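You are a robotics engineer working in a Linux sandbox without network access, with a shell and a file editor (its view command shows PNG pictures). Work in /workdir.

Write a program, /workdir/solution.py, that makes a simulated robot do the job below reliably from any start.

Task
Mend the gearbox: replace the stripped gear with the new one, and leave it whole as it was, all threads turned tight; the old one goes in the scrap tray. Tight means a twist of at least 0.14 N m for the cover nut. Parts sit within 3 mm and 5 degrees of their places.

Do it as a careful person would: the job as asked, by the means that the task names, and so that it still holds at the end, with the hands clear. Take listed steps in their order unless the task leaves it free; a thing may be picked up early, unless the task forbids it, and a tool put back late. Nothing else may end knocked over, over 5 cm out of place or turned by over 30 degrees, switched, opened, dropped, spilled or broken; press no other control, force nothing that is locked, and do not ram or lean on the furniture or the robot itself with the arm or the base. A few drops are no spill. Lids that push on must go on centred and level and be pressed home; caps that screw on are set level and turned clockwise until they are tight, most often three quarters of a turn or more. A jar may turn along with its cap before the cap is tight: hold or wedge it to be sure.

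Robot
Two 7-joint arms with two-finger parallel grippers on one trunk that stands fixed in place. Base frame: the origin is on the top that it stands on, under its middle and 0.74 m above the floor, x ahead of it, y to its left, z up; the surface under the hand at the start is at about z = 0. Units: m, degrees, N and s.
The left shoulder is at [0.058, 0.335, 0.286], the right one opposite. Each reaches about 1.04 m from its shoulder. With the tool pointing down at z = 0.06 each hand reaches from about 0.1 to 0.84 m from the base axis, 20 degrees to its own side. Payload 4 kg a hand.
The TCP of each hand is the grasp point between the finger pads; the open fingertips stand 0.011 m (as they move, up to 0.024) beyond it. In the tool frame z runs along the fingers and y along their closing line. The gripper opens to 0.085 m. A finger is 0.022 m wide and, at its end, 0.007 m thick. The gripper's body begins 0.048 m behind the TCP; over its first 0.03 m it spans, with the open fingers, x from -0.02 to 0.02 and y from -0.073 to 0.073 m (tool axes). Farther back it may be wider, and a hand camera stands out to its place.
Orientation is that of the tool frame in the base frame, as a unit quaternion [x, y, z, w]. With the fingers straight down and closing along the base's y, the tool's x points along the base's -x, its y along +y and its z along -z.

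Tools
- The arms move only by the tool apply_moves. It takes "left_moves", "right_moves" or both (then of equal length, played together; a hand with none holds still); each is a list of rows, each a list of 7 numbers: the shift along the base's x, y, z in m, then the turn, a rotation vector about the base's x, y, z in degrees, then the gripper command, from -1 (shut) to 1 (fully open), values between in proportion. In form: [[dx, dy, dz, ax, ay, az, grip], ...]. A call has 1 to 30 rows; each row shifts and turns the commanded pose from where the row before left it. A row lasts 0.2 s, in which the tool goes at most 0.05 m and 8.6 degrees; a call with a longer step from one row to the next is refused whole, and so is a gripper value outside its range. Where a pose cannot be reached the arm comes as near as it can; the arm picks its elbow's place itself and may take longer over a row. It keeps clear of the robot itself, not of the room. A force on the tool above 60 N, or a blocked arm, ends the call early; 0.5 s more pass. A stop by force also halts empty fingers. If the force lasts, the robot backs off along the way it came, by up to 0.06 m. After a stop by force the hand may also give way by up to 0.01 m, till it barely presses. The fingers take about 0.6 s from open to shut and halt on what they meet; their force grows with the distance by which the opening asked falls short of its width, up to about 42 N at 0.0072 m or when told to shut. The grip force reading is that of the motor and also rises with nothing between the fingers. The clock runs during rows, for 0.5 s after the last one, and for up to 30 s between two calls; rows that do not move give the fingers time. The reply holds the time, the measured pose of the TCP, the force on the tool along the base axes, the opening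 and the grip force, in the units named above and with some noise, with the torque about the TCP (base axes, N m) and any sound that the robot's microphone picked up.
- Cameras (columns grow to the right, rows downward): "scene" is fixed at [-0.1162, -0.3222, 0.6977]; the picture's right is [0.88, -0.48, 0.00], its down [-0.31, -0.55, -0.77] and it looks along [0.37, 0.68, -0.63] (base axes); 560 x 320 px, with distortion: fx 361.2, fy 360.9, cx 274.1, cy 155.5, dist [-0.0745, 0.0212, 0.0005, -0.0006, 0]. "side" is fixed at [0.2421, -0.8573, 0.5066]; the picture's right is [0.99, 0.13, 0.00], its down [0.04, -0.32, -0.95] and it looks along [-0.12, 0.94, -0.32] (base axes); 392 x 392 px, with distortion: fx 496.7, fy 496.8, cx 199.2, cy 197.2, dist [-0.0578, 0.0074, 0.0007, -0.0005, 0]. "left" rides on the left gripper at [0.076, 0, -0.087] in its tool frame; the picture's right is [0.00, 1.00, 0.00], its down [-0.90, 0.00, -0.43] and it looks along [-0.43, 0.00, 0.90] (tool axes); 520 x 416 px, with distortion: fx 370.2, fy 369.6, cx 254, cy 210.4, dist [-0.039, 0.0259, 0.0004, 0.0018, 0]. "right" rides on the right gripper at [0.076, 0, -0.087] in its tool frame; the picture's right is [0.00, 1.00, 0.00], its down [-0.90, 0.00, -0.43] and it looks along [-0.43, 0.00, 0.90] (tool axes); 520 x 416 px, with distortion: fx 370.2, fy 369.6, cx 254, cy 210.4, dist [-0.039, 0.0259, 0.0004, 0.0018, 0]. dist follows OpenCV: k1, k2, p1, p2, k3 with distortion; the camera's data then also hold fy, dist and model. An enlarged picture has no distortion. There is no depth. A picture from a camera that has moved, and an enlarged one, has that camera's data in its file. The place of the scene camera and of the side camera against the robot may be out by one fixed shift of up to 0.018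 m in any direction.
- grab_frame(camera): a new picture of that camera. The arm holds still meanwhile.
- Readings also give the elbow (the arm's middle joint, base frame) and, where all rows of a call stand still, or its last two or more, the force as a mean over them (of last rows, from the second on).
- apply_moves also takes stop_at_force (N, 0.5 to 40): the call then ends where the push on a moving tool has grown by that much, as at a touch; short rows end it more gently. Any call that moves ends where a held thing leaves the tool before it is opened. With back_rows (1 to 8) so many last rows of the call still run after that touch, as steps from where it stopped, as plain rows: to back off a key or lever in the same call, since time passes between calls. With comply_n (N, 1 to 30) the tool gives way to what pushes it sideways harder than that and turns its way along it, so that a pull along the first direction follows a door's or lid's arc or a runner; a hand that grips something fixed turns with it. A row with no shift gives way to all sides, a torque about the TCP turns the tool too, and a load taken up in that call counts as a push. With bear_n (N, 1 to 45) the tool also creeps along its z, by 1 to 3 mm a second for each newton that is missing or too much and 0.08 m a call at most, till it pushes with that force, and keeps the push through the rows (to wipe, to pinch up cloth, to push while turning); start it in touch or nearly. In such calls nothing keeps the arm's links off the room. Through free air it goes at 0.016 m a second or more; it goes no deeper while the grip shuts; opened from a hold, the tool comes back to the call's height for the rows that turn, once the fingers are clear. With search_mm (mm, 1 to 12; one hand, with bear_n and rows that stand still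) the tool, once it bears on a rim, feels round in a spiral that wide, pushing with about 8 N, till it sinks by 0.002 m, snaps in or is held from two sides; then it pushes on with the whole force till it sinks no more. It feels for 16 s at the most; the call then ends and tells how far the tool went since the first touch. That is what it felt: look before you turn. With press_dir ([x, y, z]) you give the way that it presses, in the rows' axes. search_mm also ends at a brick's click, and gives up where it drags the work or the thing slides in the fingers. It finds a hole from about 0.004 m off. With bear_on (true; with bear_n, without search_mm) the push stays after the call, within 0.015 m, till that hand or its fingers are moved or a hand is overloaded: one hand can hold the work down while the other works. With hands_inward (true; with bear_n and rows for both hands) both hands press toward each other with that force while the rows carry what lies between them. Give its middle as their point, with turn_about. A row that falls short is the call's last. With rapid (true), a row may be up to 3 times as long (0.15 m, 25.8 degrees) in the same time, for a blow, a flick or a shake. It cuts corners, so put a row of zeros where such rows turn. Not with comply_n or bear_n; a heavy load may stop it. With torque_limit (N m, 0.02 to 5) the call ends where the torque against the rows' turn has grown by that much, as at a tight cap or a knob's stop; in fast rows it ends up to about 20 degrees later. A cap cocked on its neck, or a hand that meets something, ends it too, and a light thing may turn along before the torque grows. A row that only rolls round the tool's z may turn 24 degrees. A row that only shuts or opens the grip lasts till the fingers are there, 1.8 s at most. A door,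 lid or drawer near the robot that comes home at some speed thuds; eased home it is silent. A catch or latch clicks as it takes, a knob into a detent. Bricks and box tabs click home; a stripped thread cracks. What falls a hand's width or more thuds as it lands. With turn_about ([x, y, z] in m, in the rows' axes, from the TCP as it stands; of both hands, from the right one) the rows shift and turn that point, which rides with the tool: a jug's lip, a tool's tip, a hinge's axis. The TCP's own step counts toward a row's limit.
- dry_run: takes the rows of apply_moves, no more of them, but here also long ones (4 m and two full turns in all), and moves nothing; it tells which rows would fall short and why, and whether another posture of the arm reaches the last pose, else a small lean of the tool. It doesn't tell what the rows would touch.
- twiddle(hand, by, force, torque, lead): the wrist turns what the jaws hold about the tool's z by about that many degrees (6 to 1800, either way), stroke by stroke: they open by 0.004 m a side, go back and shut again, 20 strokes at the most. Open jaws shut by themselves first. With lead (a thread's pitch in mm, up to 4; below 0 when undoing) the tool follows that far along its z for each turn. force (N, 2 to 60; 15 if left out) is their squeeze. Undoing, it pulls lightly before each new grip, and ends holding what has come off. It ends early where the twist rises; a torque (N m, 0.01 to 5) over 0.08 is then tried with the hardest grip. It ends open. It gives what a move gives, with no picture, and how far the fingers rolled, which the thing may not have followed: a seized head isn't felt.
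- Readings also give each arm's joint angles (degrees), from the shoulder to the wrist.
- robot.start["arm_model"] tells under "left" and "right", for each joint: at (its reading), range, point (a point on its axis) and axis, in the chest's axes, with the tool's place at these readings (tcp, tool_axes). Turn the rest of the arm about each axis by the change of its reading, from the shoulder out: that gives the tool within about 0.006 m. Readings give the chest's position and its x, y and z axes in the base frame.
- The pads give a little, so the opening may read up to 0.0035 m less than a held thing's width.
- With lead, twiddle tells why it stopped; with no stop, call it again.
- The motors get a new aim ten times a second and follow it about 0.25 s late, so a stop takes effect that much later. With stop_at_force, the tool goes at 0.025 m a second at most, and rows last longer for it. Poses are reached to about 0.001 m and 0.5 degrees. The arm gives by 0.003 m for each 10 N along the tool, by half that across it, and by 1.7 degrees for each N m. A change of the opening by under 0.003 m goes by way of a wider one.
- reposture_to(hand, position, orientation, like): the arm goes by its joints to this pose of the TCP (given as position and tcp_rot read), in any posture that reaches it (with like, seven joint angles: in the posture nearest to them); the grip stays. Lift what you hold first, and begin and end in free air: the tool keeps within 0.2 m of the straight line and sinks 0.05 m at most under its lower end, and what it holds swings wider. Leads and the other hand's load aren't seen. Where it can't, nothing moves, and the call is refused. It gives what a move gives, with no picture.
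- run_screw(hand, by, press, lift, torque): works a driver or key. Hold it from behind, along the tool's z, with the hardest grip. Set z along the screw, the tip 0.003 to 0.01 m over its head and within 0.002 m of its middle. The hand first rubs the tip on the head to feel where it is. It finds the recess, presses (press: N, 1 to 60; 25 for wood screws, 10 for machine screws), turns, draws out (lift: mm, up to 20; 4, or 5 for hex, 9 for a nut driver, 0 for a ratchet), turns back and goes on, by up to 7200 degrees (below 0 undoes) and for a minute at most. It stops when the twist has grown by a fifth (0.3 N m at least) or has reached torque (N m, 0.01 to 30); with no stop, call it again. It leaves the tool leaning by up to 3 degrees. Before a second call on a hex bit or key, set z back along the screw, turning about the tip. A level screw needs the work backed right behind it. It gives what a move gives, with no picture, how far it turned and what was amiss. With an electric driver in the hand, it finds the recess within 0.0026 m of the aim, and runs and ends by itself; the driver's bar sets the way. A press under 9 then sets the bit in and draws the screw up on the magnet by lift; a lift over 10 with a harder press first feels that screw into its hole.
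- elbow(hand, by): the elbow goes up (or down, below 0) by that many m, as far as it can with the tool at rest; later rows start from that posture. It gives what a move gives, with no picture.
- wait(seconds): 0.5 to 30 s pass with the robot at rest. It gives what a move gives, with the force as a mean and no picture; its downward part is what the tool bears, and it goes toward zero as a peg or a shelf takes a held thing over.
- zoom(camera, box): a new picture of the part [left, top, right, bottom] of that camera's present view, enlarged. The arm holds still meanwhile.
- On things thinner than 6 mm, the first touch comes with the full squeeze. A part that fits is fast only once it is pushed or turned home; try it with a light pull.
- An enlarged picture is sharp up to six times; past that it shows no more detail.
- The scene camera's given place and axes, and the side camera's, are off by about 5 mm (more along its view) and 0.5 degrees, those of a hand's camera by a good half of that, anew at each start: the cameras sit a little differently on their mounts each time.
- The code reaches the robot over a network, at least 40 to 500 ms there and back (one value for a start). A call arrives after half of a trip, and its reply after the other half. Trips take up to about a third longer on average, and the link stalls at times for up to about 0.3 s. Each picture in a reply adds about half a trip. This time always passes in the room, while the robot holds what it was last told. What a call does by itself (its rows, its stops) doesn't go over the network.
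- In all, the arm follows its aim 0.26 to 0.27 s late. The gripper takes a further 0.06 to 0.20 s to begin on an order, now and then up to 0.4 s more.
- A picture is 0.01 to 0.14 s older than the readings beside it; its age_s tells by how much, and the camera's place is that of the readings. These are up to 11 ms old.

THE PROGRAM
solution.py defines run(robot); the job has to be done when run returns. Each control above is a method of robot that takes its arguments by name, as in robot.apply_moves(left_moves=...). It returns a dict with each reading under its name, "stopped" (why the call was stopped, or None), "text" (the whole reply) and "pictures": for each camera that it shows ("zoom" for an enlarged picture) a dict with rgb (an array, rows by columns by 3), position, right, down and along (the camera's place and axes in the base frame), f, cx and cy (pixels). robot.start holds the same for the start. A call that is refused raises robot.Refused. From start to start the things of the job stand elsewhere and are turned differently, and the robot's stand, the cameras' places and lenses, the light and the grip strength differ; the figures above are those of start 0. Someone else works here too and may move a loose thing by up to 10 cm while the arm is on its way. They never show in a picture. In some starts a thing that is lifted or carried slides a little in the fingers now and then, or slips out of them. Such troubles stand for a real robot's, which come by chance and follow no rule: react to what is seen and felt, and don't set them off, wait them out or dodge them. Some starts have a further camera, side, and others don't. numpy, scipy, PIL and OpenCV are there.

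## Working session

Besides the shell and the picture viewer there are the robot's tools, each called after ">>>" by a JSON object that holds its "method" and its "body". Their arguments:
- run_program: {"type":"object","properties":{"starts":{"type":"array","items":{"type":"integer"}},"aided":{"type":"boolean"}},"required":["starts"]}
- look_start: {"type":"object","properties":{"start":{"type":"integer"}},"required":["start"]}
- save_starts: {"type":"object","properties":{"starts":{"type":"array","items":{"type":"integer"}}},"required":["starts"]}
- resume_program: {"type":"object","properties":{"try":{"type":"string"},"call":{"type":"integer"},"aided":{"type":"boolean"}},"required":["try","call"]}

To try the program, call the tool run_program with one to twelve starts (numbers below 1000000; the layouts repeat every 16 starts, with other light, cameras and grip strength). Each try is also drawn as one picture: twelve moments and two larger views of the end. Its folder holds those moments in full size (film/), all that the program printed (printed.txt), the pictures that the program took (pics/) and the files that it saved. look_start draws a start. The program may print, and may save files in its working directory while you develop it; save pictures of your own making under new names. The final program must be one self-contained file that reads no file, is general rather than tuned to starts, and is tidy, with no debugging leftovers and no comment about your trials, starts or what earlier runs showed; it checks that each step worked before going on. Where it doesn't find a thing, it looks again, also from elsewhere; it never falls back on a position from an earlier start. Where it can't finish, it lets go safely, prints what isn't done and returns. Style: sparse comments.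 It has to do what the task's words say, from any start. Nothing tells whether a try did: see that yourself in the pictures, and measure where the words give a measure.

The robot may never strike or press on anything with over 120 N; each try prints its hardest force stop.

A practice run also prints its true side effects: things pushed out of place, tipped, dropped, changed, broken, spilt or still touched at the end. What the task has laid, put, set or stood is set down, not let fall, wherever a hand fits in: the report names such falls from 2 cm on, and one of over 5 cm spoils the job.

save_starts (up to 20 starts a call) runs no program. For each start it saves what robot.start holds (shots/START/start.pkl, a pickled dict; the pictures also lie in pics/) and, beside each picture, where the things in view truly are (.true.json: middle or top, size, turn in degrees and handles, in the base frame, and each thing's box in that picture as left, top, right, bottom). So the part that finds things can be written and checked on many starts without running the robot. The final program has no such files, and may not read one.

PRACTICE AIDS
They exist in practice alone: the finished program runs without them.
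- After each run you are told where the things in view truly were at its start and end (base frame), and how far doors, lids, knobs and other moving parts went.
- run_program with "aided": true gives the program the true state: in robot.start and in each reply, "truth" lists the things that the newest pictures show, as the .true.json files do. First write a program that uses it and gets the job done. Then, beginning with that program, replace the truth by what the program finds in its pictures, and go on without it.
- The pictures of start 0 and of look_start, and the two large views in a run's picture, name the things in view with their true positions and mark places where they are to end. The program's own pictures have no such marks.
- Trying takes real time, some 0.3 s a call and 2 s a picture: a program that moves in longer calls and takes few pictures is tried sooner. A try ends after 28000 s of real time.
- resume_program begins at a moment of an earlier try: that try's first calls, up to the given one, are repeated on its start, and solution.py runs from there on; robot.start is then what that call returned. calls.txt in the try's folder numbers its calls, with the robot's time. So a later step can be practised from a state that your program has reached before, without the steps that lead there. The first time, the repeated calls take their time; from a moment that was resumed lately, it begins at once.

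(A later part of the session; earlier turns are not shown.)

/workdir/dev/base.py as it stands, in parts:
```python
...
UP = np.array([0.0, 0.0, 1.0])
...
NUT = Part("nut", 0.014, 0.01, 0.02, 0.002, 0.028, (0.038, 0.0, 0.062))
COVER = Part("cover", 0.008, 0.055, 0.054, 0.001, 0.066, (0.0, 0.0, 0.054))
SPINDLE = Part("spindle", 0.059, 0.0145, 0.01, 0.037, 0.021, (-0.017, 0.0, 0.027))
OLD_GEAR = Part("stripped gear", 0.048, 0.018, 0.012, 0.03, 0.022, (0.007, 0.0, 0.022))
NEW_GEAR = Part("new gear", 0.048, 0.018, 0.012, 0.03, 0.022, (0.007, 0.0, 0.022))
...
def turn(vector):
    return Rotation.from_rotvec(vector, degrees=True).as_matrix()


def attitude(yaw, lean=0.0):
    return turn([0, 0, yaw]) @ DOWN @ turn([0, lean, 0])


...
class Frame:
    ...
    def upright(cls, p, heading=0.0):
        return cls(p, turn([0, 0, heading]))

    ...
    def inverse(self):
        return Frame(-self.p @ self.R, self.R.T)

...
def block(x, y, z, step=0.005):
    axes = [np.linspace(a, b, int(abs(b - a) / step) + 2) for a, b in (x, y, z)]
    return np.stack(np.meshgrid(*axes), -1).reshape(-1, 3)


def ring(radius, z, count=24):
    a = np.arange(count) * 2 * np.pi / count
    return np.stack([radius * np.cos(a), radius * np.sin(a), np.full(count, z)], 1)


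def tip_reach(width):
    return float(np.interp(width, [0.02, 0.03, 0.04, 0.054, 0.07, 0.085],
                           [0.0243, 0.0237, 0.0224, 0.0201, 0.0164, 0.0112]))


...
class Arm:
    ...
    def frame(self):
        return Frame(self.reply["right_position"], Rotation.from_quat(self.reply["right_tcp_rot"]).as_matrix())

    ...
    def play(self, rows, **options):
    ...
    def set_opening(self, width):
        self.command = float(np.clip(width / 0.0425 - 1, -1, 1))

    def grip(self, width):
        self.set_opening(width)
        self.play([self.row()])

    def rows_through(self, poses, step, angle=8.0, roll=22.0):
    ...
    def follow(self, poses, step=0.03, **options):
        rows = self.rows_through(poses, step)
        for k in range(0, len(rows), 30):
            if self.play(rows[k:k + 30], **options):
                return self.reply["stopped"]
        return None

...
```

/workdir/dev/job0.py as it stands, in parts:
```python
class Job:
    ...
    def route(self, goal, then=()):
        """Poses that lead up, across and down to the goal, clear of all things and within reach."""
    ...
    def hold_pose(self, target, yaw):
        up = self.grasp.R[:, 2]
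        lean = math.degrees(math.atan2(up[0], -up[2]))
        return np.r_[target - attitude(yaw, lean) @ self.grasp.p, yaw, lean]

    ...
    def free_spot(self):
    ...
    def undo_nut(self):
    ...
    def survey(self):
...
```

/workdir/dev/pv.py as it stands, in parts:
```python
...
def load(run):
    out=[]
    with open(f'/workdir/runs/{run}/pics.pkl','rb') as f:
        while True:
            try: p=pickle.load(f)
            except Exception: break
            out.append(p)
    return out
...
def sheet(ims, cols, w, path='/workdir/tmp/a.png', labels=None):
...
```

```bash
cd /workdir; cat > dev/shapes.py <<'EOF'


@dataclass(frozen=True, eq=False)
class Solid:
    """A convex piece of a thing, in one colour."""
    colour: str
    corners: np.ndarray


def lathe(colour, *profile, at=(0, 0)):
    return Solid(colour, np.vstack([ring(r / 1000, z / 1000) for r, z in profile]) + [at[0] / 1000, at[1] / 1000, 0])


def slab(colour, corner, *profile):
    arc = ring(corner / 1000, 0, 16)
    arc = arc @ turn([0, 0, 11.25])
    return Solid(colour, np.vstack([arc + np.sign(arc) * [x / 2000 - corner / 1000, y / 2000 - corner / 1000, 0] + [0, 0, z / 1000]
                                    for x, y, z in profile]))


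def gear_shape(colour):
    return (lathe(colour, (2.5, 0), (2.5, 13)), lathe(colour, (17.3, 13), (17.3, 19)),
            lathe(colour, (6, 19), (6, 46.5), (4.5, 48)))


def placed(shape, offset):
    return tuple(Solid(solid.colour, solid.corners + offset) for solid in shape)


SHAPES = {
    NUT: (lathe("brass", (9.8, 0), (9.8, 14)), lathe("hole", (3.7, 14), (3.7, 14.01))),
    COVER: (slab("grey", 11, (96, 54, 0), (96, 54, 8)),
            *(lathe("hole", (r, 8), (r, 8.01), at=(x, 0)) for x, r in ((-17, 6), (7, 7), (38, 5)))),
    SPINDLE: (lathe("grey", (2.5, 0), (2.5, 7)), lathe("dark", (13.5, 7), (13.5, 13)), lathe("grey", (5, 13), (5, 39)),
              lathe("blue", (5, 39), (5, 57.5), (3.5, 59))),
    OLD_GEAR: gear_shape("brown"),
    NEW_GEAR: gear_shape("white"),
}
TRAY_SHAPE = (slab("red", 10, (100, 85, 0), (100, 85, 25)),)
BOX_SHAPE = (*placed(SHAPES[COVER][:1], COVER.seat), *placed(SHAPES[NUT][:1], NUT.seat),
             *placed(SHAPES[SPINDLE][3:], SPINDLE.seat), lathe("brown", (6, 62), (6, 68.5), (4.5, 70), at=(7, 0)))
EOF
cat > dev/view.py <<'EOF'


def ramp(value, low, high):
    return np.clip((value - low) / (high - low), 0, 1)


def nudged(frame, step):
    """The frame shifted (m) and turned (radians) in its own axes."""
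    return frame * Frame(step[:3], Rotation.from_rotvec(step[3:]).as_matrix())


def log_colours(rgb, blur):
    return np.log(cv2.GaussianBlur(rgb.astype(np.float32), (0, 0), blur) + 6)


def bench_colour(pictures):
    pixels = np.vstack([log_colours(picture["rgb"], 2)[::4, ::4].reshape(-1, 3) for picture in pictures])
    pixels = pixels[pixels[:, 1] > 3.6]
    green = 2 * pixels[:, 1] - pixels[:, 0] - pixels[:, 2]
    pixels = pixels[green > np.percentile(green, 70)]
    return np.median(pixels - pixels[:, 1:2], 0) + np.median(pixels[:, 1])


class View:
    """One picture of the hand's camera, with its colours referred to the bench's."""

    def __init__(self, picture, hand, width, bench, mount):
        rgb, self.f = picture["rgb"], picture["f"]
        self.centre = np.array([picture["cx"], picture["cy"]])
        if picture.get("dist") is not None:
            lens = np.array([[self.f, 0, self.centre[0]], [0, picture["fy"], self.centre[1]], [0, 0, 1]])
            plain = lens.copy()
            plain[1, 1] = self.f
            rgb = cv2.undistort(rgb, lens, np.array(picture["dist"]), None, plain)
        self.rgb, self.size, self.mount = rgb, np.array(rgb.shape[1::-1]), mount
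        self.given = Frame(picture["position"], np.array([picture[axis] for axis in ("right", "down", "along")]).T)
        self.log = log_colours(rgb, 1.0) - (bench - BENCH_TINT).astype(np.float32)
        self.maps = {}
        self.clear = np.zeros(rgb.shape[:2], np.uint8)
        self.clear[3:-3, 3:-3] = 1
        for piece in finger_pieces(width):
            self.blank(hand(piece))

    @property
    def camera(self):
        return nudged(self.given, self.mount)

    def project(self, points, camera=None):
        local = (camera or self.camera).inverse()(points)
        return local[..., :2] / np.maximum(local[..., 2:], 0.005) * self.f + self.centre

    def blank(self, corners):
        outline = np.clip(self.project(corners), -3000, 3000).astype(np.int32)
        cv2.fillConvexPoly(self.clear, cv2.convexHull(outline), 0)

    def pick(self, image, pixels):
        index = np.clip(np.rint(pixels), 0, self.size - 1).astype(int)
        return image[index[..., 1], index[..., 0]]

    def blend(self, image, pixels):
        return cv2.remap(image, pixels.astype(np.float32), None, cv2.INTER_LINEAR, borderMode=cv2.BORDER_REPLICATE)

    def likeness(self, colour):
        if colour not in self.maps:
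            log = cv2.GaussianBlur(self.log, (0, 0), 1.5) if colour == "bench" else self.log
            light = log[..., 1]
            self.maps[colour] = COLOURS[colour](log[..., 0] - light, log[..., 2] - light, light).astype(np.float32)
        return self.maps[colour]

    def outline(self, shape, frame, spacing=0.0012):
        """Points on the visible outlines of a shape, in its own axes, with their normals in the picture."""
        eye = frame.inverse()(self.camera.p)[2]
        order = sorted(shape, key=lambda s: max(s.corners[:, 2].min() - eye, eye - s.corners[:, 2].max()))
        flat = [self.project(frame(solid.corners)) for solid in order]
        hulls = [cv2.convexHull(pixels.astype(np.float32), returnPoints=False)[:, 0] for pixels in flat]
        scale = self.f / np.linalg.norm(self.camera.p - frame.p)
        sides = []
        for pixels, hull in zip(flat, hulls):
            side = pixels[np.roll(hull, -1)] - pixels[hull]
            length = np.linalg.norm(side, axis=1) + 1e-9
            sides.append((length, side[:, ::-1] * [1, -1] / length[:, None]))
        found = []
        for k, (solid, hull, (length, normals)) in enumerate(zip(order, hulls, sides)):
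            ends = np.r_[0, np.cumsum(length)]
            along = np.arange(0, ends[-1], spacing * scale)
            side = np.searchsorted(ends, along, "right") - 1
            share = ((along - ends[side]) / length[side])[:, None]
            points = solid.corners[hull[side]] * (1 - share) + solid.corners[np.roll(hull, -1)[side]] * share
            pixels = self.project(frame(points))
            seen = self.pick(self.clear, pixels) > 0
            for j, other in enumerate(order):
                if j < k or (j > k and other.colour == solid.colour):
                    outside = ((pixels[:, None] - flat[j][hulls[j]]) * sides[j][1]).sum(-1).max(1)
                    seen &= outside > 0.0004 * scale
            found.append((solid.colour, points[seen], normals[side][seen]))
        return [piece for piece in found if len(piece[1])]

    def edges(self, shape, frame, offsets):
        """Outline points, their normals in pixels per metre, and how edge-like the picture is at offsets along these."""
        found = []
        for colour, points, normals in self.outline(shape, frame):
            world = frame(points)
            normals = normals * (self.f / self.camera.inverse()(world)[:, 2:])
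            line = self.project(world)[:, None] + normals[:, None] * offsets[:, None]
            gap = normals[:, None] * max(0.0003, offsets[1] - offsets[0])
            step = self.blend(self.log, line - gap) - self.blend(self.log, line + gap)
            contrast = np.abs(step.mean(-1)) + 2 * np.ptp(step, axis=-1)
            strength = contrast ** 2 / (contrast ** 2 + 0.08)
            if colour == "hole":
                strength *= step.mean(-1) < 0
            else:
                like = self.likeness(colour)
                strength *= 0.4 + 0.6 * np.clip(self.blend(like, line - 2 * gap) - self.blend(like, line + 2 * gap), -0.4, 1)
            found.append((points, normals, strength * self.pick(self.clear, line)))
        return [np.vstack(column) for column in zip(*found)]


BENCH_TINT = np.array([-0.125, 0.0, -0.135])
COLOURS = {
    "bench": lambda r, b, light: ramp(-r - b, 0.06, 0.16) * ramp(b - r, 0.3, 0.15) * ramp(r - b, 0.45, 0.3),
    "blue": lambda r, b, light: ramp(b - r, 0.15, 0.5) * ramp(b, 0.1, 0.3),
    "brass": lambda r, b, light: ramp(-b, 0.25, 0.65) * ramp(r, -0.08, 0.02) * ramp(r, 0.65, 0.45),
    "brown": lambda r, b, light: ramp(r - b, 0.25, 0.55) * ramp(r, 0.0, 0.12) * ramp(r + b, 0.55, 0.25),
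    "red": lambda r, b, light: ramp(r + b, 0.4, 0.7) * ramp(r, 0.5, 0.8),
    "white": lambda r, b, light: ramp(light, 0.1, 0.7) * ramp(np.hypot(r, b), 0.3, 0.15),
    "grey": lambda r, b, light: ramp(light, -0.3, 0.1) * ramp(r + b, -0.16, -0.04) * ramp(np.hypot(r, b), 0.3, 0.15),
    "dark": lambda r, b, light: ramp(light, 0.1, -0.3) * ramp(r + b, -0.16, -0.04) * ramp(np.hypot(r, b), 0.3, 0.15),
}


def finger_pieces(width):
    tip, half = tip_reach(width), width / 2
    boxes = (((-0.0125, 0.0125), (half - 0.0015, half + 0.009), (tip - 0.04, tip + 0.0015)),
             ((-0.016, 0.016), (half + 0.003, half + 0.019), (tip - 0.05, tip - 0.01)),
             ((-0.021, 0.021), (half + 0.003, half + 0.045), (tip - 0.065, tip - 0.04)))
    pieces = [block(*box, 1.0) for box in boxes]
    return pieces + [piece * [1, -1, 1] for piece in pieces]


def align(shape, frame, views, slack, reaches, mount_slack=None):
    """Fits a shape's outlines to the pictures. Slack: how far each of its six coordinates may be expected to move."""
    slack = np.r_[slack, np.zeros(6) if mount_slack is None else mount_slack]
    free, total, nudge = np.flatnonzero(slack), np.zeros(12), np.eye(6) * 1e-5
    for reach in reaches:
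        offsets = np.linspace(-reach, reach, 31)
        slopes, strengths = [], []
        for view in views:
            found = view.edges(shape, frame, offsets)
            if not found:
                continue
            points, normals, strength = found
            start = view.project(frame(points))
            moved = [view.project(nudged(frame, nudge[k])(points)) if k < 6 else
                     view.project(frame(points), nudged(view.camera, nudge[k - 6])) for k in free]
            slopes.append(((np.array(moved) - start) * normals).sum(-1).T / (normals ** 2).sum(1, keepdims=True) / 1e-5)
            strengths.append(strength)
        if not slopes:
            return frame, 0.0
        slope, strength, step = np.vstack(slopes), np.vstack(strengths) ** 2, np.zeros(len(free))
        for blur in reach * np.geomspace(0.45, 0.15, 10):
            weights = strength * np.exp(-0.5 * ((offsets - (slope @ step)[:, None]) / blur) ** 2)
            mass = weights.sum(1)
            aim = weights @ offsets / (mass + 1e-9)
            trust = mass / (mass + 0.2) / (3 * blur) ** 2
            stiffness = slope.T @ (slope * trust[:, None]) + np.diag(slack[free] ** -2)
            step = np.linalg.solve(stiffness, slope.T @ (trust * aim) - total[free] / slack[free] ** 2)
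        change = np.zeros(12)
        change[free] = step
        total += change
        frame = nudged(frame, change[:6])
        views[0].mount += change[6:]
    near = np.abs(offsets - (slope @ step)[:, None]) < 0.0005
    return frame, float(np.sqrt((strength * near).max(1)).mean())
EOF
cat > dev/off.py <<'EOF'
import sys, time, pickle; sys.path.insert(0,'/workdir/dev')
from pv import load, rgb, sheet
src=''.join(open('/workdir/dev/'+f).read() for f in ('base.py','shapes.py','view.py'))
exec(src)
def pic(p):
    q={k:p[k] for k in p if k not in('png','truth')}; q['rgb']=rgb(p); return q
def hand(p): return Frame(p['tcp'],Rotation.from_quat(p['quat']).as_matrix())
class Run:
    def __init__(s,name):
        s.name=name; s.P=load(name); s.bench=bench_colour([pic(p) for p in s.P if p['tag']=='survey'][:3]); s.mount=np.zeros(6)
    def view(s,p): return View(pic(p),hand(p),p['w'],s.bench,s.mount)
    def views(s,tag): return [s.view(p) for p in s.P if p['tag']==tag]
def true(p,part):
    x=p['truth'][part.name]
    return Frame(np.array(x['centre'])-UP*part.height/2, turn([0,0,x['yaw']+180]))
def true_box(p):
    x=p['truth']['cover']; return Frame.upright([*x['centre'][:2],0],x['yaw']+180)
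def draw(v,shape,frame,im=None,col=(0,255,0),k=1):
    if im is None:
        im=v.rgb.copy(); im[v.clear==0]//=2; im[v.clear==0]+=np.uint8([0,0,50])
        if k>1: im=cv2.resize(im,None,fx=k,fy=k,interpolation=cv2.INTER_CUBIC)
    for c,pts,n in v.outline(shape,frame):
        for u in v.project(frame(pts)): cv2.circle(im,(int(round((u[0]+.5)*k-.5)),int(round((u[1]+.5)*k-.5))),1,col,-1) if k>1 else im.__setitem__((int(round(u[1])),int(round(u[0]))),col)
    return im
RUNS=['020_start1']+[f'029_start{s}' for s in (0,2,3,4,5,6,7,8,9,10,11,12)]
np.set_printoptions(suppress=True,linewidth=200,precision=2)
EOF
cat > dev/t1.py <<'EOF'
exec(open('/workdir/dev/off.py').read())
ims=[];M={}
for name in RUNS:
    r=Run(name); V=r.views('box'); T=true_box(r.P[0]); t0=time.time()
    g=Frame.upright(T.p+[0.002,-0.002,0],T.heading+2)
    f,s=align(BOX_SHAPE,g,V,[.01,.01,0,0,0,.1],(0.008,0.005,0.003,0.002,0.0012),[.003,.003,.004,.006,.006,.006])
    print(name,len(V),(f.p-T.p)[:2]*1000,'%.2f'%(f.heading-T.heading),'score %.2f'%s,r.mount[:3]*1000,np.degrees(r.mount[3:]),'%.1fs'%(time.time()-t0))
    M[name]=r.mount.copy()
    if name=='029_start3': ims+=[draw(v,BOX_SHAPE,f,k=2) for v in V[1:5]]
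pickle.dump(M,open('/workdir/tmp/mounts.pkl','wb'))
sheet(ims,2,800)
EOF
python3 dev/t1.py
```

```text
020_start1 4 [-0.68 -1.64] 0.07 score 0.62 [-2.24  1.19 -1.64] [0.47 0.47 0.21] 0.3s
029_start0 5 [1.44 0.44] -0.27 score 0.61 [-2.52  1.5  -4.46] [ 0.49  0.06 -0.06] 0.4s
029_start2 5 [-1.7  -0.42] -0.17 score 0.62 [ 2.81  3.55 -1.06] [0.39 0.22 0.09] 0.4s
029_start3 5 [ 1.42 -0.49] -0.32 score 0.66 [-1.24  1.44 -5.51] [0.42 0.34 0.18] 0.4s
029_start4 5 [-1.03 -1.08] -0.08 score 0.63 [-0.01  1.02 -0.43] [0.26 0.08 0.16] 0.4s
029_start5 5 [0.99 0.75] 0.25 score 0.67 [1.1  5.52 2.89] [0.07 0.04 0.03] 0.4s
029_start6 5 [ 0.16 -1.57] -0.21 score 0.62 [-1.04 -0.05  5.45] [0.39 0.13 0.4 ] 0.4s
029_start7 5 [-1.82  0.74] -0.09 score 0.67 [-1.88 -2.3  -8.06] [0.25 0.6  0.31] 0.4s
029_start8 5 [1.19 0.91] 0.04 score 0.62 [-1.24 -0.82 -2.32] [0.16 0.23 0.31] 0.4s
029_start9 5 [-1.18 -1.59] -0.11 score 0.60 [-0.77  1.34 -6.42] [ 0.01  0.05 -0.06] 0.4s
029_start10 5 [-1.44 -0.53] -0.28 score 0.71 [1.   2.18 2.04] [0.23 0.27 0.41] 0.4s
029_start11 5 [-1.93 -0.38] -0.15 score 0.65 [-0.33  1.02  4.59] [-0.06  0.06  0.31] 0.6s
029_start12 5 [-1.62 -1.09] 0.08 score 0.62 [-3.13 -1.16  1.9 ] [ 0.28 -0.06 -0.12] 0.5s
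```

View /workdir/tmp/a.png

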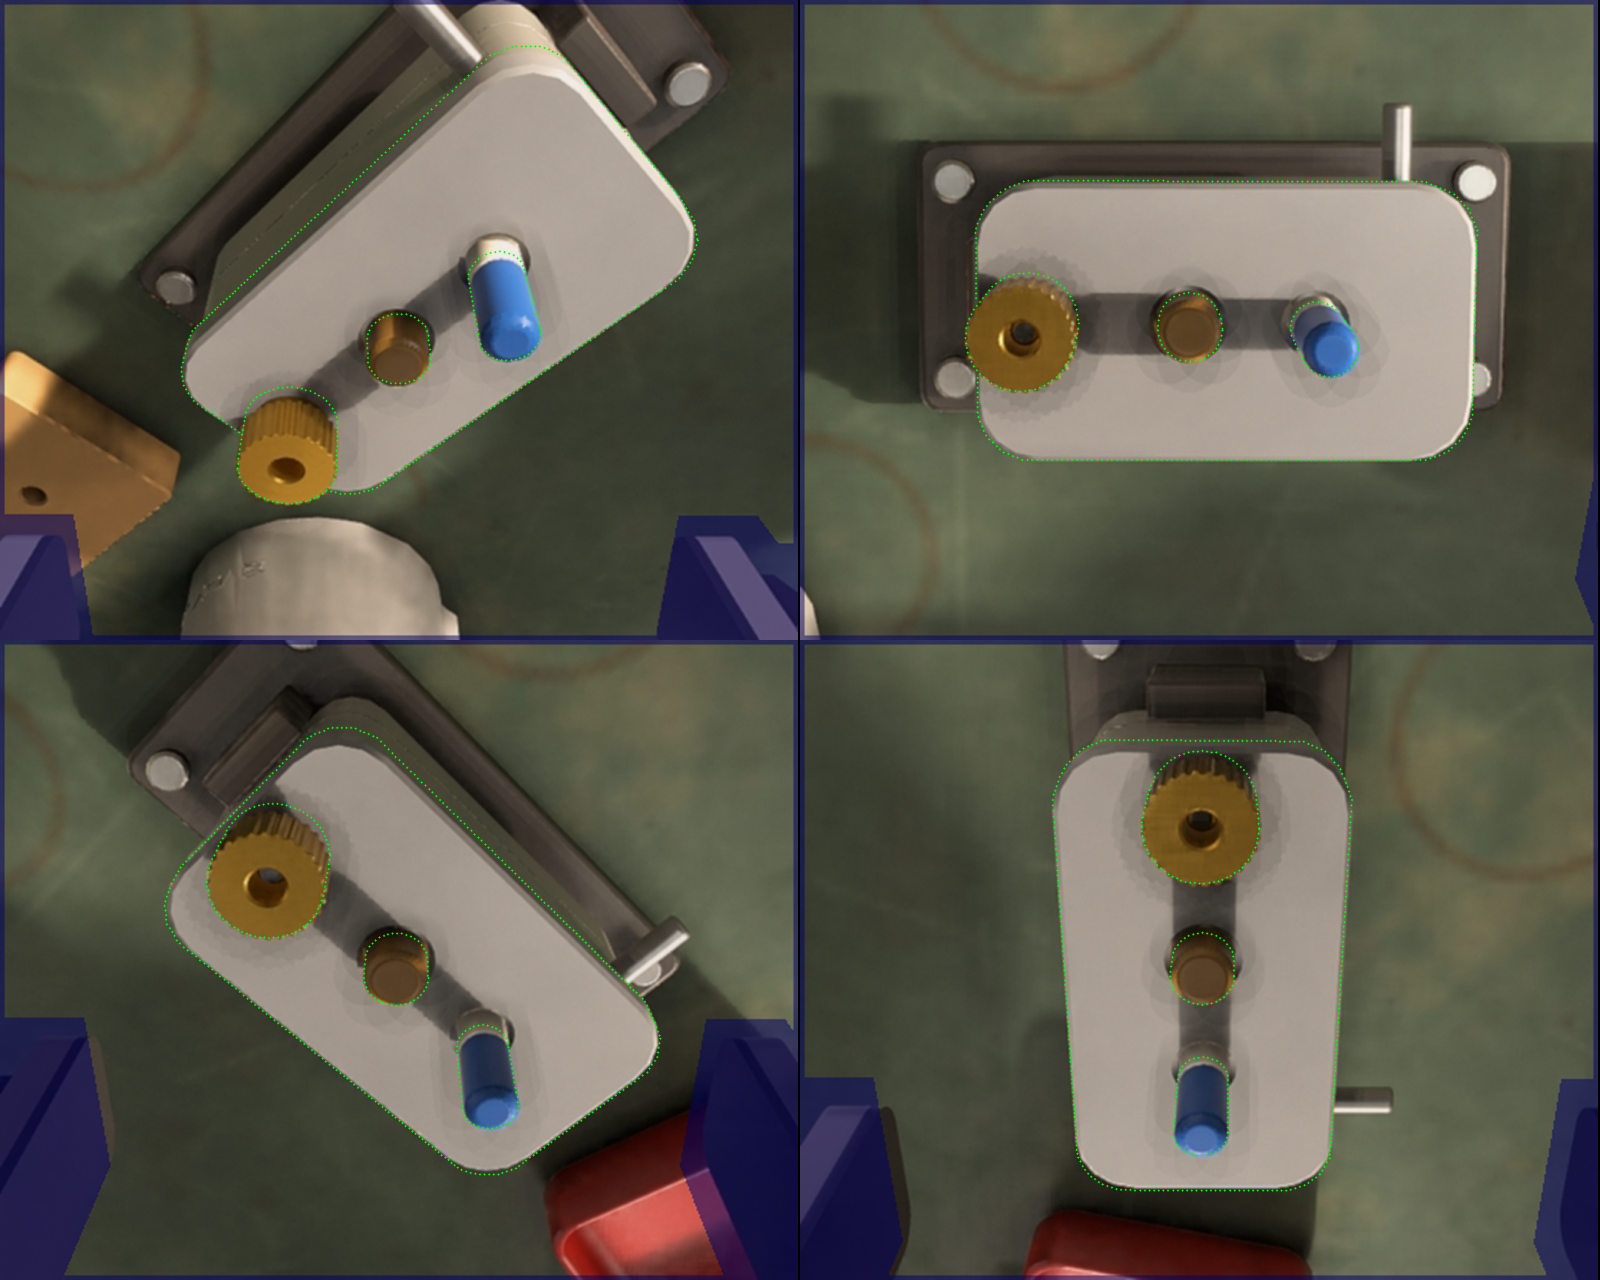

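```bash
cd /workdir; cat > dev/t2.py <<'EOF'
exec(open('/workdir/dev/off.py').read())
for name in RUNS:
    P=load(name); A=[];b=[]
    for p in P:
        if p['tag'].startswith(('held','over')):
            n=p['tag'][5:]; H=hand(p); d=np.array(p['truth'][n]['centre'])-H.p
            A.append(H.R[:2,1]); b.append(d@H.R[:,1]*1000)
    A=np.array(A);b=np.array(b); x=np.linalg.solve(A.T@A+0.1*np.eye(2),A.T@b)
    cam=[hand(p).inverse()(p['position'])*1000 for p in P]
    print(name,len(b),x,np.sqrt(np.diag(np.linalg.inv(A.T@A+0.1*np.eye(2))))*0.3,'res %.2f'%np.std(b-A@x),'cam',np.mean(cam,0),np.std(cam,0))
EOF
python3 dev/t2.py
```

```text
020_start1 24 [ 0.04 -0.34] [0.08 0.43] res 0.36 cam [ 74.96  -0.3  -86.47] [0.88 0.79 0.38]
029_start0 24 [0.01 0.1 ] [0.07 0.17] res 0.32 cam [ 76.86  -0.05 -86.35] [0.79 1.7  0.21]
029_start2 12 [-0.12 -0.04] [0.09 0.93] res 0.28 cam [ 75.95  -0.95 -86.46] [0.49 0.97 0.27]
029_start3 24 [-0.07 -0.29] [0.07 0.19] res 0.41 cam [ 76.77  -0.5  -86.37] [0.56 1.47 0.3 ]
029_start4 24 [ 0.15 -0.02] [0.06 0.63] res 0.40 cam [ 75.27  -0.52 -86.54] [0.57 0.73 0.34]
029_start5 1 [ 0.03 -0.05] [0.84 0.52] res 0.00 cam [ 77.29  -0.64 -86.45] [0.81 0.86 0.15]
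029_start6 19 [ 0.19 -0.15] [0.07 0.2 ] res 0.30 cam [ 76.23   0.45 -86.5 ] [1.3  0.54 0.26]
029_start7 24 [0.12 0.01] [0.07 0.19] res 0.26 cam [ 75.55   0.08 -86.41] [1.21 1.38 0.35]
029_start8 4 [ 0.16 -0.19] [0.15 0.94] res 0.26 cam [ 77.1    0.25 -86.46] [0.72 1.22 0.32]
029_start9 24 [-0.02  0.02] [0.07 0.15] res 0.26 cam [ 76.21   0.75 -86.46] [1.43 1.17 0.22]
029_start10 24 [0.02 0.09] [0.07 0.33] res 0.28 cam [ 76.11   0.13 -86.5 ] [0.63 1.23 0.24]
029_start11 24 [0.03 0.16] [0.07 0.13] res 0.31 cam [ 75.62   0.25 -86.49] [0.74 1.49 0.31]
029_start12 24 [ 0.19 -0.11] [0.07 0.5 ] res 0.35 cam [ 76.1    0.15 -86.34] [1.17 1.66 0.3 ]
```

```bash
cd /workdir; cat > dev/t2.py <<'EOF'
exec(open('/workdir/dev/off.py').read())
for name in RUNS:
    P=load(name); A=[];b=[];Q=[]
    for p in P:
        H=hand(p); A.append(np.c_[H.R,np.eye(3)]); b.append((p['position']-H.p)*1000)
        C=np.array([p[a] for a in ("right","down","along")]).T; Q.append(H.R.T@C)
    A=np.vstack(A);b=np.concatenate(b); x=np.linalg.lstsq(A,b,rcond=None)[0]
    m=Rotation.from_matrix(Q).mean(); d=(m.inv()*Rotation.from_matrix(Q)).as_rotvec(degrees=True)
    print(name,x,'res %.2f'%np.std(b-A@x),m.as_rotvec(degrees=True),d.std(0))
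EOF
python3 dev/t2.py
```

```text
020_start1 [ 76.37  -0.07 -87.71  -0.73  -1.66  -1.25] res 0.30 [-20.   -19.92  88.45] [0.08 0.08 0.07]
029_start0 [ 76.24   0.01 -86.61   1.82   0.72  -0.23] res 0.18 [-19.97 -20.01  88.43] [0.04 0.07 0.05]
029_start2 [ 76.35  -0.07 -86.6   -1.37  -0.23  -0.17] res 0.28 [-19.98 -20.01  88.49] [0.08 0.08 0.05]
029_start3 [ 76.31  -0.06 -86.42   1.67  -0.16  -0.03] res 0.22 [-20.03 -19.95  88.29] [0.07 0.07 0.04]
029_start4 [ 76.26  -0.04 -87.06  -0.76  -1.14  -0.53] res 0.33 [-19.93 -19.96  88.4 ] [0.09 0.06 0.07]
029_start5 [ 76.74   0.   -87.93   1.12   0.95  -1.43] res 0.18 [-20.   -19.92  88.32] [0.06 0.05 0.06]
029_start6 [ 76.27  -0.06 -86.38   0.4   -1.43   0.08] res 0.19 [-20.   -19.99  88.39] [0.05 0.06 0.04]
029_start7 [ 76.3    0.   -87.99  -1.44   1.29  -1.61] res 0.30 [-20.01 -19.94  88.35] [0.09 0.1  0.05]
029_start8 [ 76.31  -0.07 -87.25   1.36   0.95  -0.76] res 0.22 [-19.96 -19.91  88.34] [0.07 0.09 0.06]
029_start9 [ 76.29  -0.02 -87.19  -1.06  -1.66  -0.74] res 0.21 [-19.96 -20.    88.36] [0.09 0.06 0.06]
029_start10 [ 76.34   0.01 -87.86  -1.24  -0.53  -1.38] res 0.24 [-19.97 -20.02  88.45] [0.08 0.05 0.06]
029_start11 [ 76.29  -0.01 -86.96  -1.78  -0.17  -0.5 ] res 0.25 [-19.97 -20.02  88.41] [0.08 0.06 0.06]
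029_start12 [ 76.33  -0.07 -86.48  -1.74  -0.99  -0.19] res 0.30 [-19.99 -19.95  88.28] [0.06 0.08 0.07]
```

```bash
cd /workdir; python3 - <<'EOF'
s=open('dev/view.py').read()
s=s.replace('''    def __init__(self, picture, hand, width, bench, mount):''','''    def __init__(self, picture, hand, width, bench, mount, shift):''')
s=s.replace('''self.given = Frame(picture["position"], np''','''self.given = Frame(picture["position"] - shift, np''')
open('dev/view.py','w').write(s)
s=open('dev/off.py').read()
s=s.replace("s.mount=np.zeros(6)","s.mount=np.zeros(6)\n        Q=[p for p in s.P if p['tag'] in ('survey','box')]; s.shift=np.mean([p['position']-hand(p)([0.0763,0,-0.0864]) for p in Q],0)\n        if cal: s.mount=pickle.load(open('/workdir/tmp/mounts.pkl','rb'))[name]").replace("def __init__(s,name)","def __init__(s,name,cal=False)").replace("s.bench,s.mount)","s.bench,s.mount,s.shift)")
open('dev/off.py','w').write(s)
s=open('dev/shapes.py').read()
s=s.replace('lathe("brass", (9.8, 0), (9.8, 14))','lathe("brass", (9.8, 2), (9.8, 14))').replace('(5, 39)','(5, 42)')
s=s.replace('slab("grey", 11, (96, 54, 0), (96, 54, 8))','slab("grey", 12, (96, 54, 1.5), (96, 54, 6.5))')
open('dev/shapes.py','w').write(s)
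EOF
python3 dev/t1.py; cat > dev/t3.py <<'EOF'
exec(open('/workdir/dev/off.py').read())
r=Run(sys.argv[1],True); ims=[]
for p in r.P:
    if str(p['n']) in sys.argv[2:] or (p['tag'] in sys.argv[2:]):
        part=[q for q in SHAPES if p['tag'].endswith(' '+q.name)][0]; v=r.view(p); T=true(p,part)
        f,s=align(SHAPES[part],T,[v],[.002,.002,0,0,0,.03*(part is COVER)],(0.002,0.001))
        im=draw(v,SHAPES[part],f,k=2); c=v.project(f([0,0,part.height/2]))*2; h=int(2*v.f*(0.03 if part is not COVER else 0.055)/np.linalg.norm(v.camera.p-f.p)*(0.6 if part is NUT else 1))
        x0=max(0,int(c[0]-h*1.25)); y0=max(0,int(c[1]-h)); ims.append(im[y0:y0+2*h,x0:x0+int(2.5*h)]); print(p['n'],p['tag'],(f.p-T.p)*1000,'%.2f'%s)
sheet(ims,3,530)
EOF
python3 dev/t3.py 020_start1 93 122 151 178 185 84 139 194 111
```

```text
020_start1 4 [0.37 0.05] 0.38 score 0.67 [-2.08  1.1   0.41] [ 0.53  0.37 -0.07] 0.4s
029_start0 5 [-0.3 -0.2] -0.11 score 0.66 [-2.09  0.52 -2.49] [ 0.3  -0.07 -0.26] 0.4s
029_start2 5 [-0.25 -0.13] -0.09 score 0.67 [3.04 2.49 1.02] [ 0.2   0.14 -0.01] 0.4s
029_start3 5 [-0.25 -0.43] -0.16 score 0.71 [-0.84  0.5  -3.38] [0.24 0.22 0.01] 0.4s
029_start4 5 [-0.2   0.08] 0.00 score 0.67 [0.29 0.46 1.44] [ 0.17 -0.02  0.05] 0.6s
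029_start5 5 [-0.26 -0.09] 0.30 score 0.72 [1.36 4.83 4.76] [-0.05 -0.04 -0.04] 0.7s
029_start6 5 [-0.24 -0.1 ] -0.04 score 0.66 [-0.68 -0.87  7.31] [0.22 0.01 0.19] 0.6s
029_start7 5 [-0.13 -0.72] 0.05 score 0.71 [-1.55 -3.44 -5.7 ] [0.03 0.5  0.15] 0.4s
029_start8 5 [-0.08 -0.02] 0.15 score 0.67 [-0.91 -1.76 -0.35] [-0.03  0.13  0.18] 0.4s
029_start9 5 [0.02 0.11] 0.03 score 0.64 [-0.43  0.47 -4.34] [-0.15 -0.05 -0.23] 0.5s
029_start10 5 [-0.15  0.05] -0.21 score 0.74 [1.22 1.47 4.07] [0.12 0.19 0.33] 0.6s
029_start11 5 [-0.04 -0.18] -0.05 score 0.70 [-0.    0.12  6.51] [-0.22 -0.05  0.15] 0.4s
029_start12 5 [ 0.06 -0.1 ] 0.20 score 0.66 [-2.78 -1.94  4.05] [ 0.14 -0.16 -0.26] 0.6s
84 held nut [ 0.03 -0.54  0.  ] 0.93
93 look nut [-0.01 -0.81  0.  ] 0.97
111 held cover [ 0.15 -0.14  0.  ] 0.39
122 look cover [-0.02 -0.76  0.  ] 0.50
139 held spindle [-0.07 -0.37  0.  ] 0.36
151 look spindle [-0.24 -0.59  0.  ] 0.51
178 look stripped gear [-0.05  0.71  0.  ] 0.70
185 look new gear [-0.23 -0.5   0.  ] 0.49
194 held new gear [-0.26 -0.84  0.  ] 0.31
```

View /workdir/tmp/a.png

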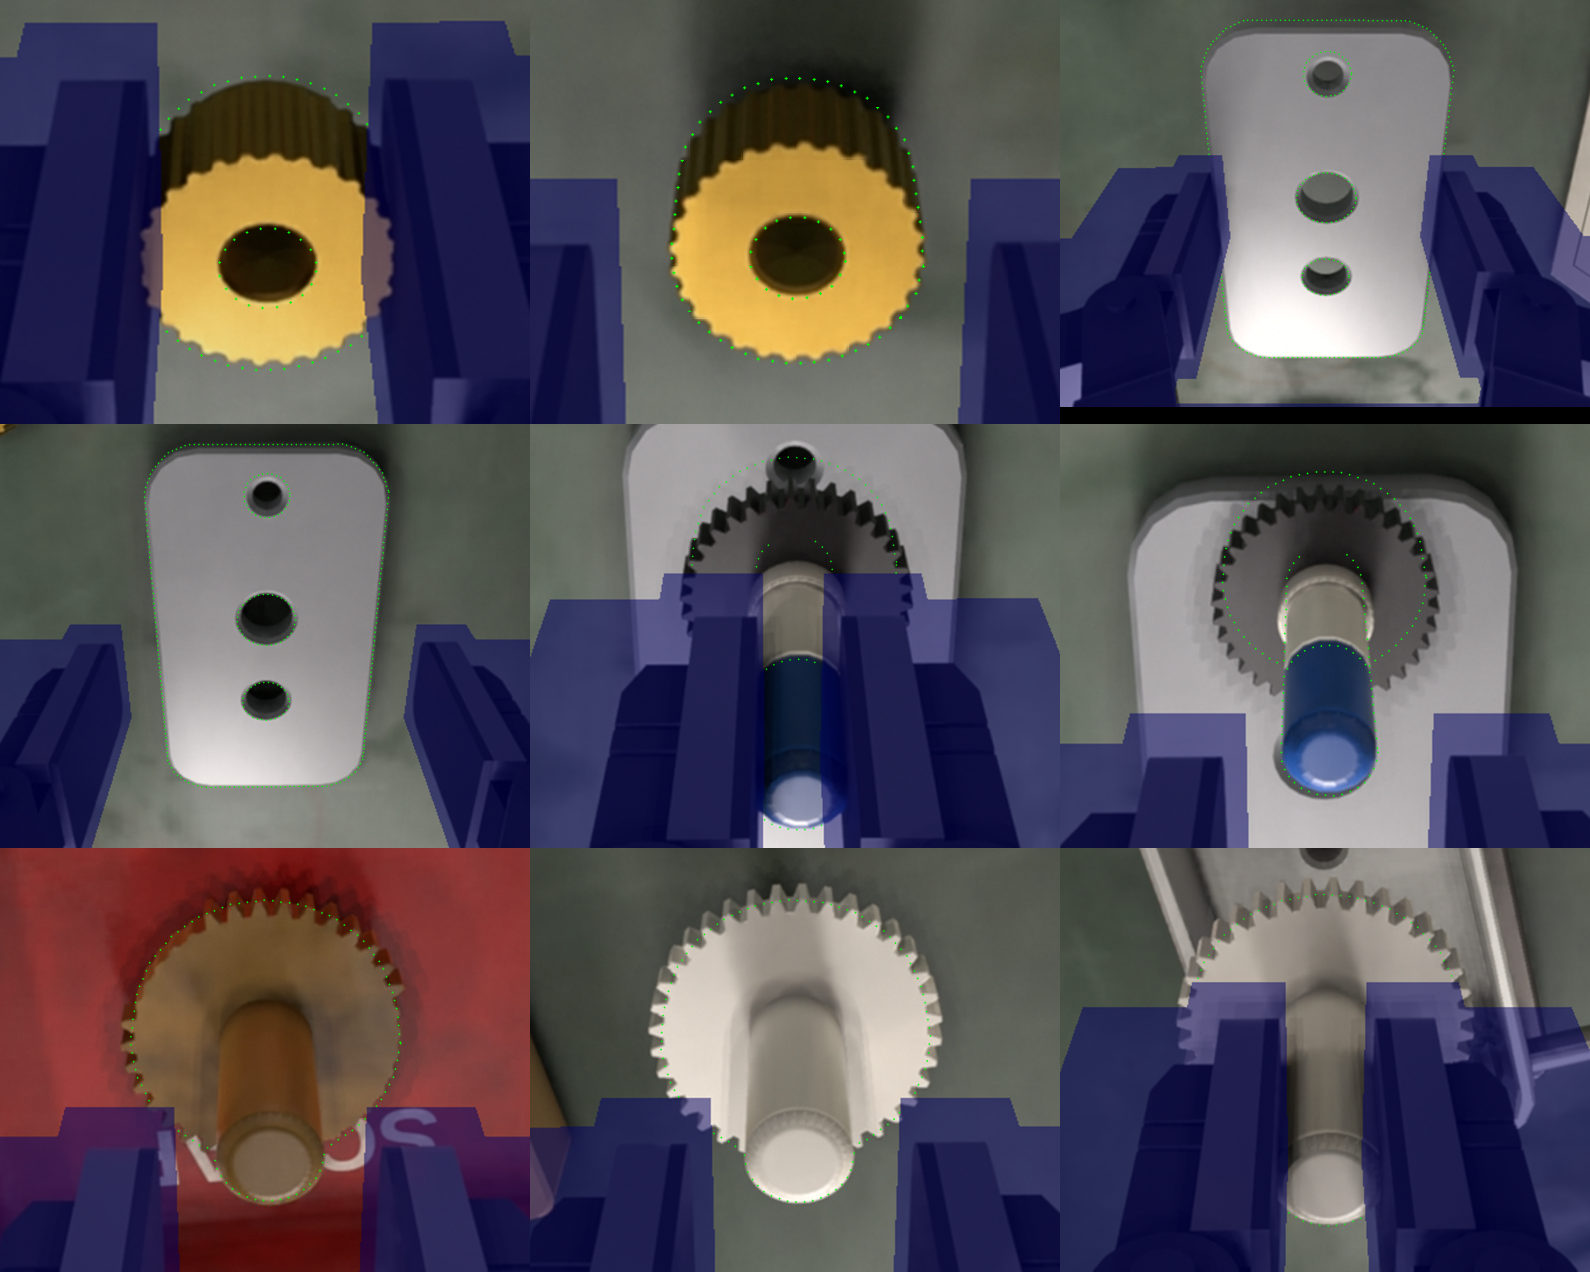

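```bash
cd /workdir; python3 - <<'EOF'
s=open('dev/view.py').read()
a=s.index("            for j, other in enumerate(order):"); b=s.index("            found.append((solid.colour, points[seen]")
s=s[:a]+'''            for j in range(k):
                seen &= ((pixels[:, None] - flat[j][hulls[j]]) * sides[j][1]).sum(-1).max(1) > 0.0004 * scale
'''+s[b:]
a=s.index("            line = self.project(world)[:, None]"); b=s.index("            found.append((points, normals, strength")
s=s[:a]+'''            line = self.project(world)[:, None] + normals[:, None] * offsets[:, None]
            gap = normals[:, None] * max(0.0003, offsets[1] - offsets[0])
            taps = [line + side * normals[:, None, ::-1] * [1, -1] for side in (-0.001, 0, 0.001)]
            step = sum(self.blend(self.log, tap - gap) - self.blend(self.log, tap + gap) for tap in taps) / 3
            contrast = np.abs(step.mean(-1)) + 2 * np.ptp(step, axis=-1)
            window = np.ones((1, 2 * min(15, math.ceil(0.0012 / (offsets[1] - offsets[0]))) + 1), np.uint8)
            strength = contrast / (cv2.dilate(contrast, window) + 0.15)
            if colour == "hole":
                strength *= np.where(step.mean(-1) < 0, 0.9, 0.5)
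            else:
                like = self.likeness(colour)
                fall = sum(self.blend(like, tap - 3 * gap) - self.blend(like, tap + 3 * gap) for tap in taps) / 3
                strength *= 0.6 + 0.4 * np.clip(1.5 * fall, -1, 1)
'''+s[b:]
s=s.replace('''    boxes = (((-0.0125, 0.0125), (half - 0.0015, half + 0.009), (tip - 0.04, tip + 0.0015)),
             ((-0.016, 0.016), (half + 0.003, half + 0.019), (tip - 0.05, tip - 0.01)),
             ((-0.021, 0.021), (half + 0.003, half + 0.045), (tip - 0.065, tip - 0.04)))''','''    boxes = (((-0.011, 0.011), (half - 0.001, half + 0.009), (tip - 0.04, tip + 0.0005)),
             ((-0.012, 0.012), (half + 0.003, half + 0.018), (tip - 0.05, tip - 0.01)),
             ((-0.021, 0.021), (half + 0.004, half + 0.04), (tip - 0.065, tip - 0.04)))''')
open('dev/view.py','w').write(s)
EOF
cat > dev/t4.py <<'EOF'
exec(open('/workdir/dev/off.py').read())
D={'nut':(dict(R=9.7,z=3.5,Rt=9.6,b=3.7),lambda R,z,Rt,b:(lathe("brass",(R,z),(R,14)),lathe("brass",(Rt,14),(Rt,14.01)),lathe("hole",(b,14.01),(b,14.02)))),
'cover':(dict(L=96,W=54,c=12,z0=1.5,z1=6.5,Lt=93,Wt=51,ct=10.5,h0=6,h1=7,h2=5),lambda L,W,c,z0,z1,Lt,Wt,ct,h0,h1,h2:(slab("grey",c,(L,W,z0),(L,W,z1)),slab("grey",ct,(Lt,Wt,8),(Lt,Wt,8.01)),*(lathe("hole",(r,8.01),(r,8.02),at=(x,0)) for x,r in ((-17,h0),(7,h1),(38,h2))))),
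'spindle':(dict(R=13.5,z0=13,z1=18,rc=5.8,zc=22,zb=41,r=5,ze=57.5,rt=3.5),lambda R,z0,z1,rc,zc,zb,r,ze,rt:(lathe("dark",(R,z0),(R,z1)),lathe("grey",(rc,z1),(rc,zc)),lathe("grey",(5,zc),(5,zb)),lathe("blue",(r,zb),(r,ze),(rt,59)),lathe("blue",(rt,59),(rt,59.01)))),
'new gear':(dict(R=18,z0=12,z1=17,r=6,ze=46.5,rt=4.5),lambda R,z0,z1,r,ze,rt:(lathe("white",(R,z0),(R,z1)),lathe("white",(r,z1),(r,ze),(rt,48)),lathe("white",(rt,48),(rt,48.01))))}
data={k:[] for k in D}
for name in RUNS[::2]:
    r=Run(name,True)
    for p in r.P:
        t=p['tag']
        if t.startswith(('look','held')) and t[5:] in D and p['truth'][t[5:]]['tilt']<1:
            part=[q for q in SHAPES if q.name==t[5:]][0]; T=true(p,part)
            if np.linalg.norm(T.p[:2]-hand(p).p[:2])<0.01 and (np.linalg.norm(T.p[:2]-true_box(r.P[0]).p[:2])>0.06) and len(data[t[5:]])<26: data[t[5:]].append((r.view(p),T))
        if t=='box' and len([1 for v,T in data['nut'] if T.p[2]==0.062])<12: data['nut'].append((r.view(p),Frame(true_box(p)(NUT.seat)*[1,1,0]+[0,0,0.062])))
off=np.linspace(-.0015,.0015,31); K=np.exp(-.5*(off/.0004)**2); K/=K.sum()
def score(k,q): return np.mean([((v.edges(D[k][1](**q),T,off)[2]**2)@K).mean() for v,T in data[k]])
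for k,(q,fn) in D.items():
    best=score(k,q); s0=best
    for step in (1,0.5,0.25):
        for n in q:
            for d in (step,-step):
                for _ in range(3):
                    s=score(k,{**q,n:q[n]+d})
                    if s>best: best=s; q[n]+=d
                    else: break
    print(k,len(data[k]),'%.3f %.3f'%(s0,best),q,flush=True)
EOF
time python3 dev/t4.py
```

```text
nut 26 0.297 0.310 {'R': 9.7, 'z': 4.0, 'Rt': 9.6, 'b': 3.2}
cover 21 0.168 0.215 {'L': 94, 'W': 54.5, 'c': 11.75, 'z0': 3.0, 'z1': 6.75, 'Lt': 93.25, 'Wt': 53, 'ct': 11.75, 'h0': 5.5, 'h1': 6.5, 'h2': 2.5}
spindle 19 0.154 0.213 {'R': 14.0, 'z0': 17.0, 'z1': 21.5, 'rc': 5.8, 'zc': 19.75, 'zb': 42, 'r': 5, 'ze': 57.25, 'rt': 3.5}
new gear 9 0.135 0.195 {'R': 19, 'z0': 13, 'z1': 17, 'r': 5.75, 'ze': 47.5, 'rt': 5.0}
real	0m56.338s
user	0m55.031s
sys	0m0.688s
```

```bash
cd /workdir; cat > dev/e22.py <<'EOF'


def run(robot):
    j=Job(robot); a=j.arm; j.survey(); rng=np.random.default_rng(int(abs(robot.start['right_position'][1])*1e4))
    def drop(part):
        j.places[part]=j.sight.true(part)
        try: target=j.free_spot()
        except Trouble: target=Frame([0.2,0.02,0])
        goal=j.hold_pose(target.p+UP*rng.uniform(0.03,0.075),a.pose[3])
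        poses=j.route(goal) or j.route(j.hold_pose(target.p+UP*0.08,-180))
        rows=a.rows_through(poses[:-1],0.03); a.set_opening(part.opening+0.01)
        for r in rows[-2:]: r[6]=a.command
        a.play(rows[-30:]) if len(rows)<=30 else (a.play(rows[:30]),a.play(rows[30:]))
        j.load=None; a.follow([np.r_[a.pose[:2],0.14,a.pose[3:]]]); a.grip(0.085); a.reply=robot.wait(seconds=2)
        t=TR.truth[part.name]; j.places[part]=j.sight.true(part); c=np.array(t['centre'])
        print(part.name[:5],[round(x*1000) for x in c],'tilt',t['tilt'],end='; ')
        n=0
        for yaw,lean in ((-270,0),(-180,0),(-90,0),(-225,-25),(-135,0)):
            poses=j.route(np.r_[c[:2]+(attitude(yaw,lean)[:2,2]*-0.09),0.115,yaw,lean])
            if poses and n<4: n+=1; a.follow(poses); j.sight.pic('near '+part.name,np.array(TR.truth[part.name]['centre']),0.075 if part is COVER else 0.05)
    j.undo_nut(); j.draw(0.004); drop(NUT)
    j.pick(COVER); j.draw(0.038); drop(COVER)
    j.pick(SPINDLE); j.draw(0.035); drop(SPINDLE)
    j.pick(OLD_GEAR); j.draw(0.036); drop(OLD_GEAR)
    j.pick(NEW_GEAR); j.draw(0.012); drop(NEW_GEAR)
    for pose in ([0.22, 0.02, 0.28, -180, 8], [0.22, 0.24, 0.28, -180, 8], [0.2, 0.12, 0.28, -255, 8], [0.16, 0.12, 0.28, -110, 8]):
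        a.follow([np.r_[a.pose[:2],0.28,a.pose[3:]],pose]); j.sight.pic('after')
EOF
cat dev/base.py dev/sight_aided.py dev/job0.py dev/e22.py dev/trace.py > solution.py
```

```text
(no output)
```

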